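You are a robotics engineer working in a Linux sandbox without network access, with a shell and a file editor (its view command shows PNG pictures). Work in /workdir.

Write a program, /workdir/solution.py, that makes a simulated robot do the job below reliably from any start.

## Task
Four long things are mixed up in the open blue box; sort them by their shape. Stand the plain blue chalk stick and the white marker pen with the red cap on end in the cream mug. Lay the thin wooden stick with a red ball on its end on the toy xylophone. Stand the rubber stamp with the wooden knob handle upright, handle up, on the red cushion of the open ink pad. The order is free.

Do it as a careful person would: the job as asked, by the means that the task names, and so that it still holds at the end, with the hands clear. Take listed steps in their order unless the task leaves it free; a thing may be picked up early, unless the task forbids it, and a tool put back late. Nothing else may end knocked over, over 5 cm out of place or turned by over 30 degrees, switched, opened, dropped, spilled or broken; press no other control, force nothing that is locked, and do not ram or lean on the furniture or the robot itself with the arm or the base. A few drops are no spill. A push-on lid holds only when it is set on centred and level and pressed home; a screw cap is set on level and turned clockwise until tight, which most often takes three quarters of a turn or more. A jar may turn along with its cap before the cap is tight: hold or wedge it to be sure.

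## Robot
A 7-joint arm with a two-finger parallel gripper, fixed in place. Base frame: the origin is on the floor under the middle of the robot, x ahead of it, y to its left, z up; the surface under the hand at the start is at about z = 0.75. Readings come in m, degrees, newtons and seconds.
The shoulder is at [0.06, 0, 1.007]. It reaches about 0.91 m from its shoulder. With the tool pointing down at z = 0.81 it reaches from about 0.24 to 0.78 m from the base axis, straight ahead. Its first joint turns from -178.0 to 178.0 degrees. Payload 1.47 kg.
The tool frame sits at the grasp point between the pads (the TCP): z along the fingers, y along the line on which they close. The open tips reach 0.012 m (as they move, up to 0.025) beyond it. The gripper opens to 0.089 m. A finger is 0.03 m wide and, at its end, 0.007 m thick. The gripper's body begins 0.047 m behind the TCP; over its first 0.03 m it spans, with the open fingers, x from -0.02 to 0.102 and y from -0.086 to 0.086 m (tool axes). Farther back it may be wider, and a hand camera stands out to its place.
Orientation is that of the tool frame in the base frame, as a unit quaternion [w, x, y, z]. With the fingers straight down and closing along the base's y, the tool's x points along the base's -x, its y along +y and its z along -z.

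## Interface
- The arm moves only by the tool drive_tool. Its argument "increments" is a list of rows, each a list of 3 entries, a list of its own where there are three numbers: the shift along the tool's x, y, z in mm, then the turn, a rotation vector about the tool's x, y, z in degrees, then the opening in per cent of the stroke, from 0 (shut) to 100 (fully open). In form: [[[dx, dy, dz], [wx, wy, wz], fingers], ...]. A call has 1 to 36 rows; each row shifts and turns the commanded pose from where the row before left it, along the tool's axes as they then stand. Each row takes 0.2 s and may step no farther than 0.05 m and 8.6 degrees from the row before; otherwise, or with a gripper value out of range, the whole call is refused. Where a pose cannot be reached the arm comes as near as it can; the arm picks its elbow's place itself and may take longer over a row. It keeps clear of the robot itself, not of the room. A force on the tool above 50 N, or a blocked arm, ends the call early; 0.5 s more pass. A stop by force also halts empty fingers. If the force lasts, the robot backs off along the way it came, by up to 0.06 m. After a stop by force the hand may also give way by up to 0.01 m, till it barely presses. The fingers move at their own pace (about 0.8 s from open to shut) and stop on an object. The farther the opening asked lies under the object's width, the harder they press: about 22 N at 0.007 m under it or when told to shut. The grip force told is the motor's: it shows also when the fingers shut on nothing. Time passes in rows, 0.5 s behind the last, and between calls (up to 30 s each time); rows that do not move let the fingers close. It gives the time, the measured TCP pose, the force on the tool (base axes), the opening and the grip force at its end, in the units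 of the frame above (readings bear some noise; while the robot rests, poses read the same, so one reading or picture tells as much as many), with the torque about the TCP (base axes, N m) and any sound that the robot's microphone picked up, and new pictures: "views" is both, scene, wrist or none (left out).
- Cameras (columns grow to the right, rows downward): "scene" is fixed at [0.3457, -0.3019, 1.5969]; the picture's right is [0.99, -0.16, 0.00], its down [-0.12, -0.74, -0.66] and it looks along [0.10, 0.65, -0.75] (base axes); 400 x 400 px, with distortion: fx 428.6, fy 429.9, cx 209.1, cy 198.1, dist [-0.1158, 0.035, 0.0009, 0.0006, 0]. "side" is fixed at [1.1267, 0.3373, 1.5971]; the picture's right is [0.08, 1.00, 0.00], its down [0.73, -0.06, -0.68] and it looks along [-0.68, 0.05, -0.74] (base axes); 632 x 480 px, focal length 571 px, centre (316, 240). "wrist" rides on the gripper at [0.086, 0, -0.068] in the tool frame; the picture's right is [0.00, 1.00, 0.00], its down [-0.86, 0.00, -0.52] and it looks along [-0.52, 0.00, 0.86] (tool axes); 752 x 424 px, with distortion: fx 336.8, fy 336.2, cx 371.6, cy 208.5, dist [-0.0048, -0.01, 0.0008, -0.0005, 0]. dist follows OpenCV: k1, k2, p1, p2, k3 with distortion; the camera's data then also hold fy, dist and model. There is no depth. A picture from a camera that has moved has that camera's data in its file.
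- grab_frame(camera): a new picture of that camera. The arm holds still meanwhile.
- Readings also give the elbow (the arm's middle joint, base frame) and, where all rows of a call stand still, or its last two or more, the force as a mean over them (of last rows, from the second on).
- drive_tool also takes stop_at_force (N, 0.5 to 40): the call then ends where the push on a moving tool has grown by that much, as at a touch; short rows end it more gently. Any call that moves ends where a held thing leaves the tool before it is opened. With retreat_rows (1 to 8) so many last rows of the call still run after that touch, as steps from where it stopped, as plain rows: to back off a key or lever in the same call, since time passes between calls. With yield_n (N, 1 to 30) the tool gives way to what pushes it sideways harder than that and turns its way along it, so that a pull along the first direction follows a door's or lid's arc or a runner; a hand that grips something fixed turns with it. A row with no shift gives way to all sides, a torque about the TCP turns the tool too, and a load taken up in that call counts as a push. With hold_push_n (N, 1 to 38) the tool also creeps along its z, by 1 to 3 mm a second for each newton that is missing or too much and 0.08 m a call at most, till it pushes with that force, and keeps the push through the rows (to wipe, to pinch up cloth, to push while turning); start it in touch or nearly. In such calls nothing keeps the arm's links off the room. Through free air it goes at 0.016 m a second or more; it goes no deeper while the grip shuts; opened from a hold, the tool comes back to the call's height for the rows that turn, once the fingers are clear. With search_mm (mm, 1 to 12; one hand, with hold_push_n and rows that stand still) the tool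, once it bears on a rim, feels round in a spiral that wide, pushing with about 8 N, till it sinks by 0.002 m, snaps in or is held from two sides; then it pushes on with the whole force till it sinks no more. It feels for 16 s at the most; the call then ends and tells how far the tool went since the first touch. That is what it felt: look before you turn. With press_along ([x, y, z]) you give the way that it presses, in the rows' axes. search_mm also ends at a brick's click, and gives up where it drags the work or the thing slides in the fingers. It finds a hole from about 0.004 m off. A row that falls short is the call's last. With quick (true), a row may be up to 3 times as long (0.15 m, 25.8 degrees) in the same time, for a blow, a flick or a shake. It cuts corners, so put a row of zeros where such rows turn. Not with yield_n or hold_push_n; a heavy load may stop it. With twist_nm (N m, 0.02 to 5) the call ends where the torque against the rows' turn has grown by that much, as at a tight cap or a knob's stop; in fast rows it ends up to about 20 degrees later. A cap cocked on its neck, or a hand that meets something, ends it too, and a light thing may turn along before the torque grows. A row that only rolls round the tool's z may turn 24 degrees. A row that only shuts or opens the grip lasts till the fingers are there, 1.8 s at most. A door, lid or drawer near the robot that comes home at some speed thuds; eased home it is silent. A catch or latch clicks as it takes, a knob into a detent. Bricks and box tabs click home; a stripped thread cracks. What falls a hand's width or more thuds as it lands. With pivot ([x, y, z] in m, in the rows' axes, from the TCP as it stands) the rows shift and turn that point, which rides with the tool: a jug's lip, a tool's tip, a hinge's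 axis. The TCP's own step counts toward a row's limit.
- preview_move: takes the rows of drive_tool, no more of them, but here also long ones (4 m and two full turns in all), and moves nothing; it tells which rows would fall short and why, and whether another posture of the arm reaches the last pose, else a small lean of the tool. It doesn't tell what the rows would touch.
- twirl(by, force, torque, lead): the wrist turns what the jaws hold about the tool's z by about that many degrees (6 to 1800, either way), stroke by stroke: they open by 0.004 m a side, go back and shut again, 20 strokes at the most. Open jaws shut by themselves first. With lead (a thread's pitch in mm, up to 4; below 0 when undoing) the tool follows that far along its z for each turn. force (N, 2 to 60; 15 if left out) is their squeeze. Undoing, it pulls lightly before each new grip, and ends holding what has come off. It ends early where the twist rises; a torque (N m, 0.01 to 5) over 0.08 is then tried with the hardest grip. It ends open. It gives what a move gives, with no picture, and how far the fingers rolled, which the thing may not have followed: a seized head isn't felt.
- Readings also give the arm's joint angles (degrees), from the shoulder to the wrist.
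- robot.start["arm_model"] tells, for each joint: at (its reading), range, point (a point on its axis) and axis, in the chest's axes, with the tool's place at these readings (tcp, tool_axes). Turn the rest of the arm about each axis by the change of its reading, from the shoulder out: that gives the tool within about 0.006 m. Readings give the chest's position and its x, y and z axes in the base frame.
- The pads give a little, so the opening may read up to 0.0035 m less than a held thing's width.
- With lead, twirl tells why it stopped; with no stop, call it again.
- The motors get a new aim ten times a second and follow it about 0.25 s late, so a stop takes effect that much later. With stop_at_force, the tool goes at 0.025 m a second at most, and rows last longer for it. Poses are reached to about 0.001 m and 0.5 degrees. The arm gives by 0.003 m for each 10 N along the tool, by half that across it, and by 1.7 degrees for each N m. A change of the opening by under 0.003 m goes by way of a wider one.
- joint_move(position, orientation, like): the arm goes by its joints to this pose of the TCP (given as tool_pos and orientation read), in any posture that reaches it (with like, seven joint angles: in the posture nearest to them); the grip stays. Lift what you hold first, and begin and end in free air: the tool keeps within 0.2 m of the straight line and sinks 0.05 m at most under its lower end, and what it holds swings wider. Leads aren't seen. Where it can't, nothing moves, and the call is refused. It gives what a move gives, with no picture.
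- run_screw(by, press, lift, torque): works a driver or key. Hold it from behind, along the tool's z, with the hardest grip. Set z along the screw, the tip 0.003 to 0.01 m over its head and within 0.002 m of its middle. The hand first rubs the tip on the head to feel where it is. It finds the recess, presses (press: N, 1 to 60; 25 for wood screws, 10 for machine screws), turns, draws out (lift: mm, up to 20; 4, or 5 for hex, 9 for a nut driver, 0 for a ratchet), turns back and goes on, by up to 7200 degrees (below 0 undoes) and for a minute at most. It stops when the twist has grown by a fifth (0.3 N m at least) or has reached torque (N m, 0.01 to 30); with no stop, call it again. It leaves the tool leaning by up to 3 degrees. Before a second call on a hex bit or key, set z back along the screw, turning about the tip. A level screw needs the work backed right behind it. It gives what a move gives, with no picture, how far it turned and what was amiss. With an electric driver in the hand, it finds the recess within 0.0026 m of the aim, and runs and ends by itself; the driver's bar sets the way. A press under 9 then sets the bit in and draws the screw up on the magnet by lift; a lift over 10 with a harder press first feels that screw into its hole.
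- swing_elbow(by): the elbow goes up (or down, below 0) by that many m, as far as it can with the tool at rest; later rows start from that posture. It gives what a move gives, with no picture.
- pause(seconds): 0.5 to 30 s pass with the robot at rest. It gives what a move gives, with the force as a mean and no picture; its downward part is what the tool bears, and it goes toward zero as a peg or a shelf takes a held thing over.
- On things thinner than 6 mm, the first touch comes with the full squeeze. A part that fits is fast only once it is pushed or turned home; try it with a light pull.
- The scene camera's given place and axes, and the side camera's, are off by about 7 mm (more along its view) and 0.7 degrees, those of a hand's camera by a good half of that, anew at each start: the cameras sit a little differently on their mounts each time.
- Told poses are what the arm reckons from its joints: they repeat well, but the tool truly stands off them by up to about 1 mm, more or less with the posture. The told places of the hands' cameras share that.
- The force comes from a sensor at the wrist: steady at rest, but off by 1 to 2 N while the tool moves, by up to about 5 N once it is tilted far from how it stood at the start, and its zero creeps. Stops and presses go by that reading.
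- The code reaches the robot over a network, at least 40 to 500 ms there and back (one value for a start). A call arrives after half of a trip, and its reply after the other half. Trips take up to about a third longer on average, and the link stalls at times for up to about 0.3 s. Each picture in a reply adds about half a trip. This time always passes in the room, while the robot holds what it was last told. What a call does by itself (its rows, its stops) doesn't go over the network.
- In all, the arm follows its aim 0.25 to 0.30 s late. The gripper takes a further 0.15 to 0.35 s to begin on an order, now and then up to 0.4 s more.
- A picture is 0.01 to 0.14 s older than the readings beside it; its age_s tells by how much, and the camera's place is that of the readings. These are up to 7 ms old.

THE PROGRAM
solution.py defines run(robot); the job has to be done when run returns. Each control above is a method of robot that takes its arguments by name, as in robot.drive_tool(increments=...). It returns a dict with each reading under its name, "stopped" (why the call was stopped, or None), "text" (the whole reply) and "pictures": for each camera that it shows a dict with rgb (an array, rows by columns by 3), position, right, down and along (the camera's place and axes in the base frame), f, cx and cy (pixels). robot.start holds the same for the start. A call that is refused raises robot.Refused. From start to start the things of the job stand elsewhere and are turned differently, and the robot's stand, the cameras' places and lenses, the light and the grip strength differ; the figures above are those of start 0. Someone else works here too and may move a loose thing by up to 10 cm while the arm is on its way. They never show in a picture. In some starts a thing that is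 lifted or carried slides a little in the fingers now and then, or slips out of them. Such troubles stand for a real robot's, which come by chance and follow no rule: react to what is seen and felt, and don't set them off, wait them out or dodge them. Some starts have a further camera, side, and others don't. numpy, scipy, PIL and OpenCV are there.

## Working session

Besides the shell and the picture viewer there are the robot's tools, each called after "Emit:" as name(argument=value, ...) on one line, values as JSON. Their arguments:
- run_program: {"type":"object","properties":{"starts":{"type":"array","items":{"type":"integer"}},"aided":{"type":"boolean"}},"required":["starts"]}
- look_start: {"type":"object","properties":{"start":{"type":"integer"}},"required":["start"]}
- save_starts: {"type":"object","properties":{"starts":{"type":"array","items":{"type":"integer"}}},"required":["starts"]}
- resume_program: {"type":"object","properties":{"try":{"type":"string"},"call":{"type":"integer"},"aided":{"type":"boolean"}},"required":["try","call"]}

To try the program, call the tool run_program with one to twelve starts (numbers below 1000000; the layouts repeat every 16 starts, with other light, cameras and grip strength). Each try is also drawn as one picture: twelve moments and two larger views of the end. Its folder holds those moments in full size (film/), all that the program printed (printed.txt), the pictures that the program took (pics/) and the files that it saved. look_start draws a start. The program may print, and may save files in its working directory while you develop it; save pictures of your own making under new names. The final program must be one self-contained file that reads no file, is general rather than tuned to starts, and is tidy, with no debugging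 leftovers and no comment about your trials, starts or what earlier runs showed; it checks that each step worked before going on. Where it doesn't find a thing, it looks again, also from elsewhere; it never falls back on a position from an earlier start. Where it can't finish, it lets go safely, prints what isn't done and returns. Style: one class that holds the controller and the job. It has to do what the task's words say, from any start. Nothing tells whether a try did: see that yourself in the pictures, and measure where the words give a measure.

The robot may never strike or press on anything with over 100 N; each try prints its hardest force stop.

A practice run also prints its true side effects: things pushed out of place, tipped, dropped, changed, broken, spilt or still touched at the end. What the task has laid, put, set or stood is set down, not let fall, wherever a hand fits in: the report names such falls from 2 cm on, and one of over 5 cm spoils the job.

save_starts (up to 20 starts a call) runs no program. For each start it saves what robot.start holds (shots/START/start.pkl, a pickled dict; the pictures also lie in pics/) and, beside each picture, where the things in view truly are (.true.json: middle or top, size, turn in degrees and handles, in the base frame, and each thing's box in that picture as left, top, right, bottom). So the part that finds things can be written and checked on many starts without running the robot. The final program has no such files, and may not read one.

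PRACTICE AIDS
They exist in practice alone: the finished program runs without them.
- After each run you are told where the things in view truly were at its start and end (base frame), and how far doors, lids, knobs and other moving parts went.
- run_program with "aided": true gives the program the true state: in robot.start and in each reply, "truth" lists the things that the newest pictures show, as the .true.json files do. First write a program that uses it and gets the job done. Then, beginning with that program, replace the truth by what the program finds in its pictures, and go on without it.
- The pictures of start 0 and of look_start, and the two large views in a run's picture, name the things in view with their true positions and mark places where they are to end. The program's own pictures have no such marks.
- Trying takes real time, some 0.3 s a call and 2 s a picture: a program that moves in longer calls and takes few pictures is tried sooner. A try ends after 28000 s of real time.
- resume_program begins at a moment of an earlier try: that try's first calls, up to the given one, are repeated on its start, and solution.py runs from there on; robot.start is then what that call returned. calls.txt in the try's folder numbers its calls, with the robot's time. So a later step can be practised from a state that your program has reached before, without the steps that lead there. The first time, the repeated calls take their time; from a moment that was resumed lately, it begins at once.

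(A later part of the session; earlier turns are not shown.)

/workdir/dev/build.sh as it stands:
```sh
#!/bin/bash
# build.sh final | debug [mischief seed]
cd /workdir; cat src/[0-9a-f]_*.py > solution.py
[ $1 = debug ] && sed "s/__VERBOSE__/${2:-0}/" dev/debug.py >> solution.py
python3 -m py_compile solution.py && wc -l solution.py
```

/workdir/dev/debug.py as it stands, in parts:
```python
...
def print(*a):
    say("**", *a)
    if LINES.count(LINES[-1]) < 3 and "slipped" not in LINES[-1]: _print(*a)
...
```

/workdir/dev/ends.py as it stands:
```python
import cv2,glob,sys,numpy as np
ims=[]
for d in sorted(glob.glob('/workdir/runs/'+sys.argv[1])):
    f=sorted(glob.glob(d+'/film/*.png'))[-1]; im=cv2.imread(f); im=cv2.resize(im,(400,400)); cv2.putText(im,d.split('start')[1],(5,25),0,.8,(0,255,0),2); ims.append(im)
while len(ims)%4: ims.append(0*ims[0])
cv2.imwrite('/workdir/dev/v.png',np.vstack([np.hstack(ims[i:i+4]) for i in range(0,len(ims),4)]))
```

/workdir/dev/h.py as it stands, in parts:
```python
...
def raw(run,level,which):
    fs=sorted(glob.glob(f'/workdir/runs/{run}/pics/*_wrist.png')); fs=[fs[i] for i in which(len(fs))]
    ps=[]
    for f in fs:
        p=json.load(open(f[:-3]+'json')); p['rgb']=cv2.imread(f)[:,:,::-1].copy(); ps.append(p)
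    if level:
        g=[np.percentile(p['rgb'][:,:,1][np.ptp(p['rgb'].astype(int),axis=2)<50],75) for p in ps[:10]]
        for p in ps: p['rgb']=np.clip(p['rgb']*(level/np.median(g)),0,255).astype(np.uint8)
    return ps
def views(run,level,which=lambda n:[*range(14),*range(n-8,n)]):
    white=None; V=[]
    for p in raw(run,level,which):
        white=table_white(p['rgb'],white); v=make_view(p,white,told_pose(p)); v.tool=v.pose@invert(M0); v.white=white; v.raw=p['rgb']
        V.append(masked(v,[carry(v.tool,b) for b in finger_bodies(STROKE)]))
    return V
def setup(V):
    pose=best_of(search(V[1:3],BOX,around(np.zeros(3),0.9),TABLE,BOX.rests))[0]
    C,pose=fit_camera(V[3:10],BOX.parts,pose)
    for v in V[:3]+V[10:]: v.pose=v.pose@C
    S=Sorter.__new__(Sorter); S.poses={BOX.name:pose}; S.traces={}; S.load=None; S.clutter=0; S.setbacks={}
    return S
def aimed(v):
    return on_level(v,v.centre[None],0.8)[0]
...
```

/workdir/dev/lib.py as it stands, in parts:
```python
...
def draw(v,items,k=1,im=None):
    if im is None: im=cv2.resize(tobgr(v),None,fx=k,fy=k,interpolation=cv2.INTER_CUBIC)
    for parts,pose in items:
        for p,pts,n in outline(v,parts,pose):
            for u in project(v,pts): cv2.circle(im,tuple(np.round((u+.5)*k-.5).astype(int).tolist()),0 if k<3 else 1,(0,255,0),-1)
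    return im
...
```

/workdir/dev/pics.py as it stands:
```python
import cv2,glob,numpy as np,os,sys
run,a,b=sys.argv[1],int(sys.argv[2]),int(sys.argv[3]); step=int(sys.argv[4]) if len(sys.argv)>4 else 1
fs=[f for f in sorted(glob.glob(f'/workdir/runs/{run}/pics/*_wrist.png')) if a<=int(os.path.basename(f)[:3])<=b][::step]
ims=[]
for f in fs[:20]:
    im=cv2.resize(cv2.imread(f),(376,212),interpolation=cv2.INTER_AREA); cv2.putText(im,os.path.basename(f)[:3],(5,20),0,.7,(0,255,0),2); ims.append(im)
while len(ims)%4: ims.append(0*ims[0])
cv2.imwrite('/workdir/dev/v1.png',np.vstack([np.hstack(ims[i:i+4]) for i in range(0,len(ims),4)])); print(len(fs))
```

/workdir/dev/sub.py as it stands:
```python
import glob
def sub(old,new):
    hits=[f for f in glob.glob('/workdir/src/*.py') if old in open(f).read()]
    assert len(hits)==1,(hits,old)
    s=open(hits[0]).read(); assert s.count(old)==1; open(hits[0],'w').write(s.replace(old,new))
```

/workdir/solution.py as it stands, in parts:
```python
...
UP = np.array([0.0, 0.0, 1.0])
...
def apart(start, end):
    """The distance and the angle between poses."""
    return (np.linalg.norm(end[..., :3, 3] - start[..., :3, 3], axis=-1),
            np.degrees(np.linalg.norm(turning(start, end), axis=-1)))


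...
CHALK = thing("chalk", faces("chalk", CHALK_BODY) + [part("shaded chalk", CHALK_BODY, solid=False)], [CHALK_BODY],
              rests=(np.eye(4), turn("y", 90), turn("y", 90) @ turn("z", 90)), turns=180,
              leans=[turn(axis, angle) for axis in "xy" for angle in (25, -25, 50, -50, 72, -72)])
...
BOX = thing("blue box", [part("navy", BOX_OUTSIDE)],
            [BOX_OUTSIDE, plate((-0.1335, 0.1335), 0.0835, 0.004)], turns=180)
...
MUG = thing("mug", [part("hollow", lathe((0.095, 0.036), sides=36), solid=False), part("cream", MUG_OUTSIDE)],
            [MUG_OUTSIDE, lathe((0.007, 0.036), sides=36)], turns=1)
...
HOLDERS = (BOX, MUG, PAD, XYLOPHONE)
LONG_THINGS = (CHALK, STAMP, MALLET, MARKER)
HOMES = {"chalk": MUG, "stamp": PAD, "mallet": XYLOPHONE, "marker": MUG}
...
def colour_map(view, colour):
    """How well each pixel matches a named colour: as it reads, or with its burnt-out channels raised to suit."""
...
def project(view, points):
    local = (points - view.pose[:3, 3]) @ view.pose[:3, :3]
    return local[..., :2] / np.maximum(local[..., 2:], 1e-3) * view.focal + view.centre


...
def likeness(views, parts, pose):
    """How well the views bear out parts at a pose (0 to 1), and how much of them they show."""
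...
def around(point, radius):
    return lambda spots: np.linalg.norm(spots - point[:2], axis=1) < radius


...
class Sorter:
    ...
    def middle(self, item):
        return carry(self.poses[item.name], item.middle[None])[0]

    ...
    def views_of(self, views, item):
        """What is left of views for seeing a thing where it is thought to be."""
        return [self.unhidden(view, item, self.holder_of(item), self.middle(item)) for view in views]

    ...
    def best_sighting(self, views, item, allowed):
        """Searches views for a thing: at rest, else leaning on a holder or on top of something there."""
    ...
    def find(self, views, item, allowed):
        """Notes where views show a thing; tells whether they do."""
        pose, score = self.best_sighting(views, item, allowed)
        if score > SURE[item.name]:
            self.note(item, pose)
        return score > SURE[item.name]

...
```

Emit:
run_program(starts=[7010,9039,9064,9065,9066,9018])

```text
start 7010: the program ran to its end; ended at 1418 s after 606 calls; force stops 0; side effects: none; picture: runs/041_start7010/film.png
truly, at the start (base frame, m): chalk stick middle [0.485, 0.175, 0.802], turned -90.0 degrees; mug top [0.446, -0.09, 0.757], turned -78.0 degrees; rubber stamp middle [0.42, 0.165, 0.793], turned -90.0 degrees; ink pad top [0.347, 0.535, 0.764], turned -148.0 degrees; marker pen middle [0.45, 0.25, 0.763], turned 0.0 degrees; xylophone mallet middle [0.45, 0.322, 0.765], turned -32.0 degrees; toy xylophone middle [0.681, 0.202, 0.771], turned 94.0 degrees; mug middle [0.45, -0.108, 0.797], turned -78.0 degrees; nail polish bottle cap middle [0.581, -0.267, 0.795], turned -90.0 degrees; song book middle [0.611, -0.03, 0.756], turned -102.0 degrees;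 nail polish bottle cap middle [0.575, -0.297, 0.795], turned -90.0 degrees; nail polish bottle cap middle [0.623, -0.255, 0.795], turned -90.0 degrees; nail polish bottle cap middle [0.551, -0.318, 0.795], turned -90.0 degrees; nail polish bottle cap middle [0.527, -0.339, 0.795], turned -90.0 degrees; nail polish bottle cap middle [0.608, -0.282, 0.795], turned -90.0 degrees; nail polish bottle middle [0.581, -0.267, 0.786], turned -90.0 degrees
truly, at the end (base frame, m): chalk stick middle [0.445, -0.096, 0.805], turned -104.0 degrees; rubber stamp middle [0.346, 0.534, 0.803], turned -148.0 degrees; ink pad top [0.347, 0.535, 0.764], turned -148.0 degrees; marker pen middle [0.45, 0.25, 0.763], turned 0.0 degrees; xylophone mallet middle [0.684, 0.201, 0.802], turned -177.0 degrees; toy xylophone middle [0.681, 0.202, 0.771], turned 94.0 degrees; nail polish bottle cap middle [0.623, -0.255, 0.795], turned -90.0 degrees; nail polish bottle cap middle [0.581, -0.267, 0.795], turned -90.0 degrees; nail polish bottle cap middle [0.608, -0.282, 0.795], turned -90.0 degrees; nail polish bottle cap middle [0.575, -0.297, 0.795], turned -90.0 degrees; nail polish bottle cap middle [0.551, -0.318, 0.795], turned -90.0 degrees; nail polish bottle middle [0.623, -0.255, 0.786], turned -90.0 degrees; nail polish bottle middle [0.581, -0.267, 0.786], turned -90.0 degrees; nail polish bottle cap middle [0.527, -0.339, 0.795], turned -90.0 degrees; nail polish bottle middle [0.608, -0.282, 0.786], turned -90.0 degrees; mug middle [0.45, -0.108, 0.797], turned -78.0 degrees
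truly, parts that move: rear wheels turns from 0 (shut) to 360 (open) degrees: -0 at the start, -0 to -0 on the way, -0 at the end; front wheels turns from 0 (shut) to 360 (open) degrees: -0 at the start, -0 to -0 on the way, -0 at the end; kitchen scale tare button slides from 0 (shut) to 2 (open) mm: -0 at the start, -0 to -0 on the way, -0 at the end
setback: the mallet has slipped out
the mug is not to be seen
the mug is not to be seen
the mug is not to be seen
the mug is not to be seen
the mug is not to be seen
the mug is not to be seen
not done: chalk, marker

start 9039: the program ran to its end; ended at 706 s after 301 calls; force stops 0; side effects: none; picture: runs/041_start9039/film.png
truly, at the start (base frame, m): chalk stick middle [0.485, 0.225, 0.802], turned -90.0 degrees; mug top [0.252, 0.006, 0.757], turned 55.0 degrees; rubber stamp middle [0.42, 0.215, 0.793], turned -90.0 degrees; ink pad top [0.324, 0.665, 0.764], turned -41.0 degrees; marker pen middle [0.45, 0.3, 0.763], turned 0.0 degrees; xylophone mallet middle [0.45, 0.372, 0.765], turned -32.0 degrees; toy xylophone middle [0.703, 0.371, 0.771], turned -100.0 degrees; ink pad middle [0.348, 0.692, 0.758], turned -41.0 degrees; gift box middle [0.45, 0.3, 0.798], turned -90.0 degrees
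truly, at the end (base frame, m): chalk stick middle [0.253, 0.013, 0.805], turned -102.0 degrees; mug top [0.253, 0.006, 0.757], turned 56.0 degrees; rubber stamp middle [0.325, 0.664, 0.803], turned 138.0 degrees; ink pad top [0.324, 0.665, 0.764], turned -41.0 degrees; marker pen middle [0.252, -0.013, 0.824], turned 82.0 degrees; xylophone mallet middle [0.694, 0.373, 0.802], turned 170.0 degrees; toy xylophone middle [0.703, 0.371, 0.771], turned -100.0 degrees; mug middle [0.263, 0.021, 0.797], turned 56.0 degrees; rice cake bag middle [0.386, -0.289, 0.764], turned -167.0 degrees; rice cake bag middle [0.452, -0.34, 0.791], turned 179.0 degrees; nail polish bottle cap middle [0.527, -0.289, 0.795], turned -90.0 degrees; nail polish bottle cap middle [0.551, -0.268, 0.795], turned -90.0 degrees; rice cake bag middle [0.33, -0.439, 0.783], turned -134.0 degrees; nail polish bottle cap middle [0.581, -0.217, 0.795], turned -90.0 degrees; nail polish bottle middle [0.527, -0.289, 0.786], turned -90.0 degrees; nail polish bottle cap middle [0.575, -0.247, 0.795], turned -90.0 degrees
truly, parts that move: rear wheels turns from 0 (shut) to 360 (open) degrees: -0 at the start, -0 to -0 on the way, -0 at the end; front wheels turns from 0 (shut) to 360 (open) degrees: -0 at the start, -0 to -0 on the way, -0 at the end
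setback: the marker has moved
all four things are in their places

start 9064: the program ran to its end; ended at 526 s after 219 calls; force stops 0; side effects: none; picture: runs/041_start9064/film.png
truly, at the start (base frame, m): chalk stick middle [0.485, 0.225, 0.802], turned -90.0 degrees; mug top [0.233, 0.085, 0.757], turned 73.0 degrees; rubber stamp middle [0.42, 0.215, 0.793], turned -90.0 degrees; ink pad top [0.374, 0.609, 0.764], turned -112.0 degrees; marker pen middle [0.45, 0.3, 0.763], turned 0.0 degrees; xylophone mallet middle [0.45, 0.372, 0.765], turned -32.0 degrees; toy xylophone middle [0.641, 0.319, 0.771], turned 0.0 degrees; gift box middle [0.45, 0.3, 0.798], turned -90.0 degrees; gift box lid middle [0.599, 0.62, 0.839], turned -88.0 degrees; ink pad middle [0.408, 0.595, 0.758], turned -112.0 degrees; mug middle [0.238, 0.102, 0.797], turned 73.0 degrees; gift box middle [0.599, 0.62, 0.798], turned -88.0 degrees
truly, at the end (base frame, m): chalk stick middle [0.236, 0.079, 0.805], turned -63.0 degrees; mug top [0.233, 0.085, 0.757], turned 73.0 degrees; rubber stamp middle [0.372, 0.609, 0.803], turned 66.0 degrees; ink pad top [0.375, 0.609, 0.764], turned -112.0 degrees; marker pen middle [0.224, 0.107, 0.824], turned -107.0 degrees; xylophone mallet middle [0.642, 0.313, 0.801], turned -90.0 degrees; toy xylophone middle [0.641, 0.319, 0.771], turned 0.0 degrees; mug middle [0.238, 0.102, 0.797], turned 73.0 degrees; gift box middle [0.45, 0.3, 0.798], turned -90.0 degrees; rice cake bag middle [0.386, -0.289, 0.764], turned -167.0 degrees; song book middle [0.611, 0.02, 0.756], turned -102.0 degrees; nail polish bottle cap middle [0.581, -0.217, 0.795], turned -90.0 degrees; nail polish bottle cap middle [0.551, -0.268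, 0.795], turned -90.0 degrees; nail polish bottle cap middle [0.527, -0.289, 0.795], turned -90.0 degrees; nail polish bottle cap middle [0.575, -0.247, 0.795], turned -90.0 degrees; nail polish bottle middle [0.581, -0.217, 0.786], turned -90.0 degrees
truly, parts that move: rear wheels turns from 0 (shut) to 360 (open) degrees: -0 at the start, -0 to -0 on the way, -0 at the end; front wheels turns from 0 (shut) to 360 (open) degrees: -0 at the start, -0 to -0 on the way, -0 at the end
setback: the mallet has slipped out
all four things are in their places

start 9065: the program ran to its end; ended at 755 s after 314 calls; force stops 0; side effects: none; picture: runs/041_start9065/film.png
truly, at the start (base frame, m): chalk stick middle [0.535, 0.225, 0.802], turned -90.0 degrees; mug top [0.404, 0.056, 0.757], turned -83.0 degrees; rubber stamp middle [0.47, 0.215, 0.793], turned -90.0 degrees; ink pad top [0.415, 0.627, 0.764], turned -108.0 degrees; marker pen middle [0.5, 0.3, 0.763], turned 0.0 degrees; xylophone mallet middle [0.5, 0.372, 0.765], turned -32.0 degrees; toy xylophone middle [0.748, 0.261, 0.771], turned -111.0 degrees; gift box middle [0.5, 0.3, 0.798], turned -90.0 degrees; mug middle [0.406, 0.038, 0.797], turned -83.0 degrees; song book middle [0.661, 0.02, 0.756], turned -102.0 degrees
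truly, at the end (base frame, m): chalk stick middle [0.404, 0.061, 0.805], turned -109.0 degrees; mug top [0.404, 0.056, 0.757], turned -83.0 degrees; rubber stamp middle [0.412, 0.625, 0.803], turned 72.0 degrees; ink pad top [0.415, 0.627, 0.764], turned -108.0 degrees; marker pen middle [0.398, 0.038, 0.824], turned 180.0 degrees; xylophone mallet middle [0.741, 0.266, 0.801], turned -21.0 degrees; toy xylophone middle [0.748, 0.261, 0.771], turned -111.0 degrees; mug middle [0.406, 0.038, 0.797], turned -83.0 degrees; rice cake bag middle [0.436, -0.289, 0.764], turned -167.0 degrees; nail polish bottle cap middle [0.631, -0.217, 0.795], turned -90.0 degrees; nail polish bottle cap middle [0.601, -0.268, 0.795], turned -90.0 degrees; nail polish bottle cap middle [0.577, -0.289, 0.795], turned -90.0 degrees; nail polish bottle cap middle [0.625, -0.247, 0.795], turned -90.0 degrees; song book middle [0.661, 0.02, 0.756], turned -102.0 degrees; nail polish bottle middle [0.631, -0.217, 0.786], turned -90.0 degrees; rice cake bag middle [0.502, -0.34, 0.791], turned 179.0 degrees
truly, parts that move: rear wheels turns from 0 (shut) to 360 (open) degrees: -0 at the start, -0 to -0 on the way, -0 at the end; front wheels turns from 0 (shut) to 360 (open) degrees: -0 at the start, -0 to -0 on the way, -0 at the end
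setback: the way planned for the chalk no longer fits
setback: the way planned for the chalk no longer fits
setback: the mallet has slipped out
setback: the mallet has slipped out
setback: the marker has moved
all four things are in their places

start 9066: the program ran to its end; ended at 536 s after 222 calls; force stops 0; side effects: none; picture: runs/041_start9066/film.png
truly, at the start (base frame, m): chalk stick middle [0.485, 0.225, 0.802], turned -90.0 degrees; mug top [0.291, 0.088, 0.757], turned 165.0 degrees; rubber stamp middle [0.42, 0.215, 0.793], turned -90.0 degrees; ink pad top [0.397, 0.734, 0.764], turned 41.0 degrees; marker pen middle [0.45, 0.3, 0.763], turned 0.0 degrees; xylophone mallet middle [0.45, 0.372, 0.765], turned -32.0 degrees; toy xylophone middle [0.697, 0.229, 0.771], turned 127.0 degrees; gift box middle [0.45, 0.3, 0.798], turned -90.0 degrees; mug middle [0.274, 0.093, 0.797], turned 165.0 degrees; gift box lid middle [0.599, 0.62, 0.839], turned -88.0 degrees
truly, at the end (base frame, m): chalk stick middle [0.29, 0.096, 0.805], turned -74.0 degrees; rubber stamp middle [0.397, 0.734, 0.803], turned 56.0 degrees; ink pad top [0.397, 0.734, 0.764], turned 41.0 degrees; marker pen middle [0.302, 0.073, 0.824], turned 158.0 degrees; xylophone mallet middle [0.702, 0.233, 0.801], turned 36.0 degrees; toy xylophone middle [0.697, 0.229, 0.771], turned 127.0 degrees; mug middle [0.274, 0.094, 0.797], turned 166.0 degrees; rice cake bag middle [0.386, -0.289, 0.764], turned -167.0 degrees; nail polish bottle cap middle [0.581, -0.217, 0.795], turned -90.0 degrees; nail polish bottle cap middle [0.527, -0.289, 0.795], turned -90.0 degrees; nail polish bottle cap middle [0.551, -0.268, 0.795], turned -90.0 degrees;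 nail polish bottle cap middle [0.575, -0.247, 0.795], turned -90.0 degrees; song book middle [0.611, 0.02, 0.756], turned -102.0 degrees; rice cake bag middle [0.452, -0.34, 0.791], turned 179.0 degrees; nail polish bottle middle [0.581, -0.217, 0.786], turned -90.0 degrees; nail polish bottle middle [0.527, -0.289, 0.786], turned -90.0 degrees
truly, parts that move: rear wheels turns from 0 (shut) to 360 (open) degrees: -0 at the start, -0 to -0 on the way, -0 at the end; front wheels turns from 0 (shut) to 360 (open) degrees: -0 at the start, -0 to -0 on the way, -0 at the end; kitchen scale tare button slides from 0 (shut) to 2 (open) mm: -0 at the start, -0 to -0 on the way, -0 at the end
all four things are in their places

start 9018: the program ran to its end; ended at 587 s after 219 calls; force stops 0; side effects: none; picture: runs/041_start9018/film.png
truly, at the start (base frame, m): chalk stick middle [0.485, 0.225, 0.802], turned -90.0 degrees; mug top [0.291, 0.088, 0.757], turned 165.0 degrees; rubber stamp middle [0.42, 0.215, 0.793], turned -90.0 degrees; ink pad top [0.397, 0.734, 0.764], turned 41.0 degrees; marker pen middle [0.45, 0.3, 0.763], turned 0.0 degrees; xylophone mallet middle [0.45, 0.372, 0.765], turned -32.0 degrees; toy xylophone middle [0.697, 0.229, 0.771], turned 127.0 degrees; mug middle [0.274, 0.093, 0.797], turned 165.0 degrees; nail polish bottle cap middle [0.581, -0.217, 0.795], turned -90.0 degrees; nail polish bottle cap middle [0.551, -0.268, 0.795], turned -90.0 degrees; nail polish bottle cap middle [0.575, -0.247, 0.795], turned -90.0 degrees; nail polish bottle cap middle [0.527, -0.289, 0.795], turned -90.0 degrees; nail polish bottle cap middle [0.623, -0.205, 0.795], turned -90.0 degrees; nail polish bottle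 cap middle [0.608, -0.232, 0.795], turned -90.0 degrees; rice cake bag middle [0.386, -0.289, 0.764], turned -167.0 degrees; nail polish bottle middle [0.581, -0.217, 0.786], turned -90.0 degrees
truly, at the end (base frame, m): chalk stick middle [0.29, 0.093, 0.805], turned -77.0 degrees; mug top [0.291, 0.088, 0.757], turned 165.0 degrees; rubber stamp middle [0.393, 0.735, 0.803], turned 59.0 degrees; ink pad top [0.397, 0.734, 0.764], turned 41.0 degrees; marker pen middle [0.292, 0.069, 0.824], turned 143.0 degrees; xylophone mallet middle [0.701, 0.233, 0.801], turned 36.0 degrees; toy xylophone middle [0.697, 0.229, 0.771], turned 127.0 degrees; mug middle [0.274, 0.093, 0.797], turned 165.0 degrees; rice cake bag middle [0.386, -0.289, 0.764], turned -167.0 degrees; nail polish bottle cap middle [0.581, -0.217, 0.795], turned -90.0 degrees; nail polish bottle cap middle [0.527, -0.289, 0.795], turned -90.0 degrees; nail polish bottle cap middle [0.551, -0.268, 0.795], turned -90.0 degrees; nail polish bottle cap middle [0.575, -0.247, 0.795], turned -90.0 degrees; rice cake bag middle [0.452, -0.34, 0.791], turned 179.0 degrees; song book middle [0.611, 0.02, 0.756], turned -102.0 degrees; nail polish bottle middle [0.581, -0.217, 0.786], turned -90.0 degrees
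truly, parts that move: rear wheels turns from 0 (shut) to 360 (open) degrees: -0 at the start, -0 to -0 on the way, -0 at the end; front wheels turns from 0 (shut) to 360 (open) degrees: -0 at the start, -0 to -0 on the way, -0 at the end; kitchen scale tare button slides from 0 (shut) to 2 (open) mm: -0 at the start, -0 to -0 on the way, -0 at the end
all four things are in their places
```

```bash
cd /workdir/dev; cp ../solution.py old/solution_v6.py; cat > w6.py <<'EOF'
from h import *
run='041_start7010'
fs=sorted(glob.glob(f'/workdir/runs/{run}/pics/*_wrist.png')); print(len(fs))
V=views(run,0,lambda n:range(100)); S=setup(V); box=S.middle(BOX)
for item in HOLDERS[1:]+LONG_THINGS: S.find(V[7:10] if item.name in HOMES else V[3:7],item,around(box,0.2 if item.name in HOMES else 0.8))
mug=S.poses['mug']; print(mug[:3,3])
near=[i for i,v in enumerate(V) if i>10 and np.linalg.norm(aimed(v)[:2]-mug[:2,3])<0.03 and V[i].pose[2,3]<1.15]
print([(i,os.path.basename(fs[i])[:3]) for i in near])
pairs=[i for i in near if i+1 in near]
ims=[]
for i in pairs[:6]:
    W=V[i:i+2]
    if i>pairs[0]: S.find(W,CHALK,around(mug[:3,3],0.1))
    pose,s=S.best_sighting(W,MUG,around(mug[:3,3],0.2)); U=S.views_of(W,MUG)
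    print(i,round(s,2),pose[:2,3],S.middle(CHALK),[np.round(likeness(U,[p],pose),2) for p in MUG.parts],np.round(likeness(U,MUG.parts,pose),2))
    for v in U:
        u=project(v,(mug[:3,3]+0.07*UP)[None])[0].astype(int); r=int(0.075*336/np.linalg.norm(v.pose[:3,3]-mug[:3,3]-0.09*UP))
        def crop(im): return cv2.resize(cv2.getRectSubPix(im,(2*r,2*r),(float(u[0]),float(u[1]))),(240,240),interpolation=cv2.INTER_CUBIC)
        m=np.dstack([0*v.clear+0.5*(1-v.clear),colour_map(v,'hollow'),colour_map(v,'cream')])
        ims.append(np.hstack([crop(v.raw[:,:,::-1].copy()),crop(draw(v,[(MUG.parts,pose)],1,(m*255).astype(np.uint8)))]))
while len(ims)%3: ims.append(0*ims[0])
cv2.imwrite('v1.png',np.vstack([np.hstack(ims[i:i+3]) for i in range(0,len(ims),3)]))
EOF
python3 w6.py
```

```text
272
[ 0.4469 -0.0903  0.75  ]
[(12, '032'), (13, '034'), (18, '052'), (19, '057'), (20, '063'), (21, '066'), (54, '169'), (55, '171'), (82, '236'), (83, '238'), (98, '271'), (99, '273')]
12 0.46 [ 0.4467 -0.0908] [0.4854 0.174  0.802 ] [array([0.74, 1.  ]), array([0.16, 1.  ])] [0.46 1.  ]
18 0.26 [ 0.4469 -0.0909] [0.4854 0.174  0.802 ] [array([0.29, 1.  ]), array([0.22, 1.  ])] [0.26 1.  ]
19 0.27 [ 0.4472 -0.091 ] [ 0.4464 -0.0967  0.805 ] [array([0.38, 0.68]), array([0.18, 0.81])] [0.29 0.75]
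20 0.26 [ 0.4471 -0.0909] [ 0.4461 -0.0963  0.805 ] [array([0.41, 0.67]), array([0.13, 0.69])] [0.3  0.68]
54 0.28 [ 0.4468 -0.0908] [ 0.446  -0.0964  0.805 ] [array([0.46, 0.67]), array([0.15, 0.71])] [0.32 0.69]
82 0.29 [ 0.4465 -0.0907] [ 0.446  -0.0964  0.805 ] [array([0.48, 0.68]), array([0.14, 0.71])] [0.33 0.69]
```

View /workdir/dev/v1.png

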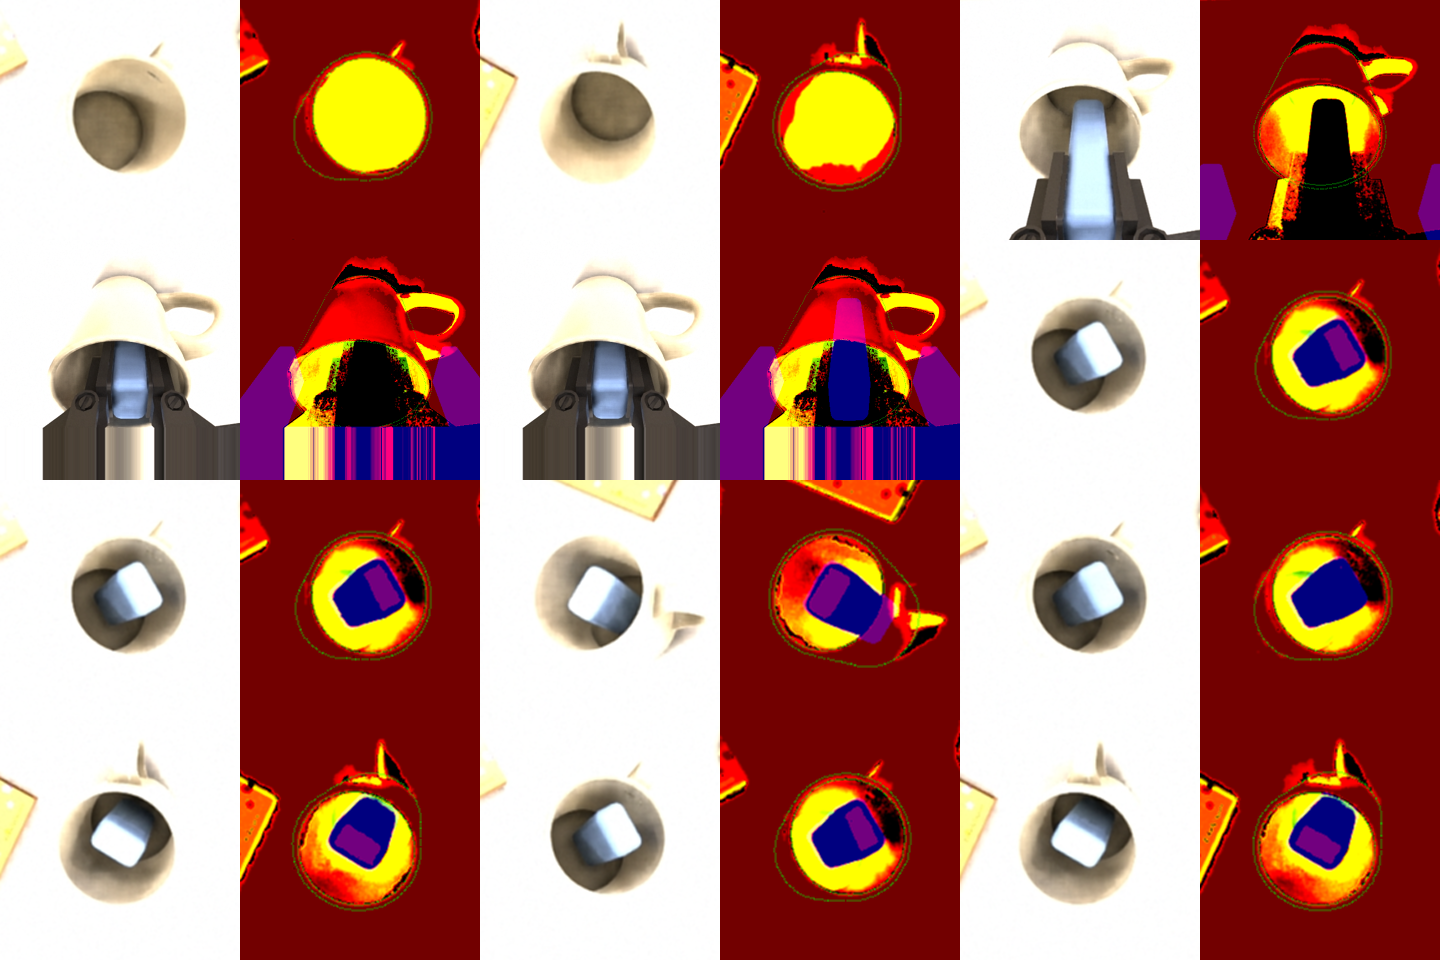

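```bash
cd /workdir/dev; python3 - <<'EOF'
from sub import sub
sub('''        """Notes where views show a thing; tells whether they do."""
        pose, score = self.best_sighting(views, item, allowed)
''','''        """Notes where views show a thing; tells whether they do."""
        pose, score = self.best_sighting(views, item, allowed)
        if item is MUG and MUG.name in self.poses and apart(pose, self.poses[MUG.name])[0] < 0.003:
            score *= 1.6   # the pale mug is hard to tell from the table, but it is just where it is expected
''')
EOF
./build.sh final; awk 'length>120' ../solution.py; python3 ends.py '041_*'; ls ../runs/041_start9065/pics | grep wrist.png | cut -c1-3 | tr '\n' ' '; python3 pics.py 041_start9065 135 235 2
```

```text
1584 solution.py
000 003 005 008 010 013 016 018 021 023 027 029 032 035 039 041 047 049 053 056 060 064 066 070 073 077 083 085 088 090 092 095 099 101 106 109 111 115 120 123 125 127 130 132 135 138 146 148 150 152 156 158 166 168 170 173 176 178 183 185 187 189 192 194 197 203 205 207 209 212 214 217 219 224 226 228 230 232 235 237 239 242 244 247 249 251 253 255 257 261 268 271 273 275 278 281 285 287 289 293 298 300 302 304 308 310 314 318 322 324 329 331 334 341 343 345 348 351 353 356 358 360 362 18
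```

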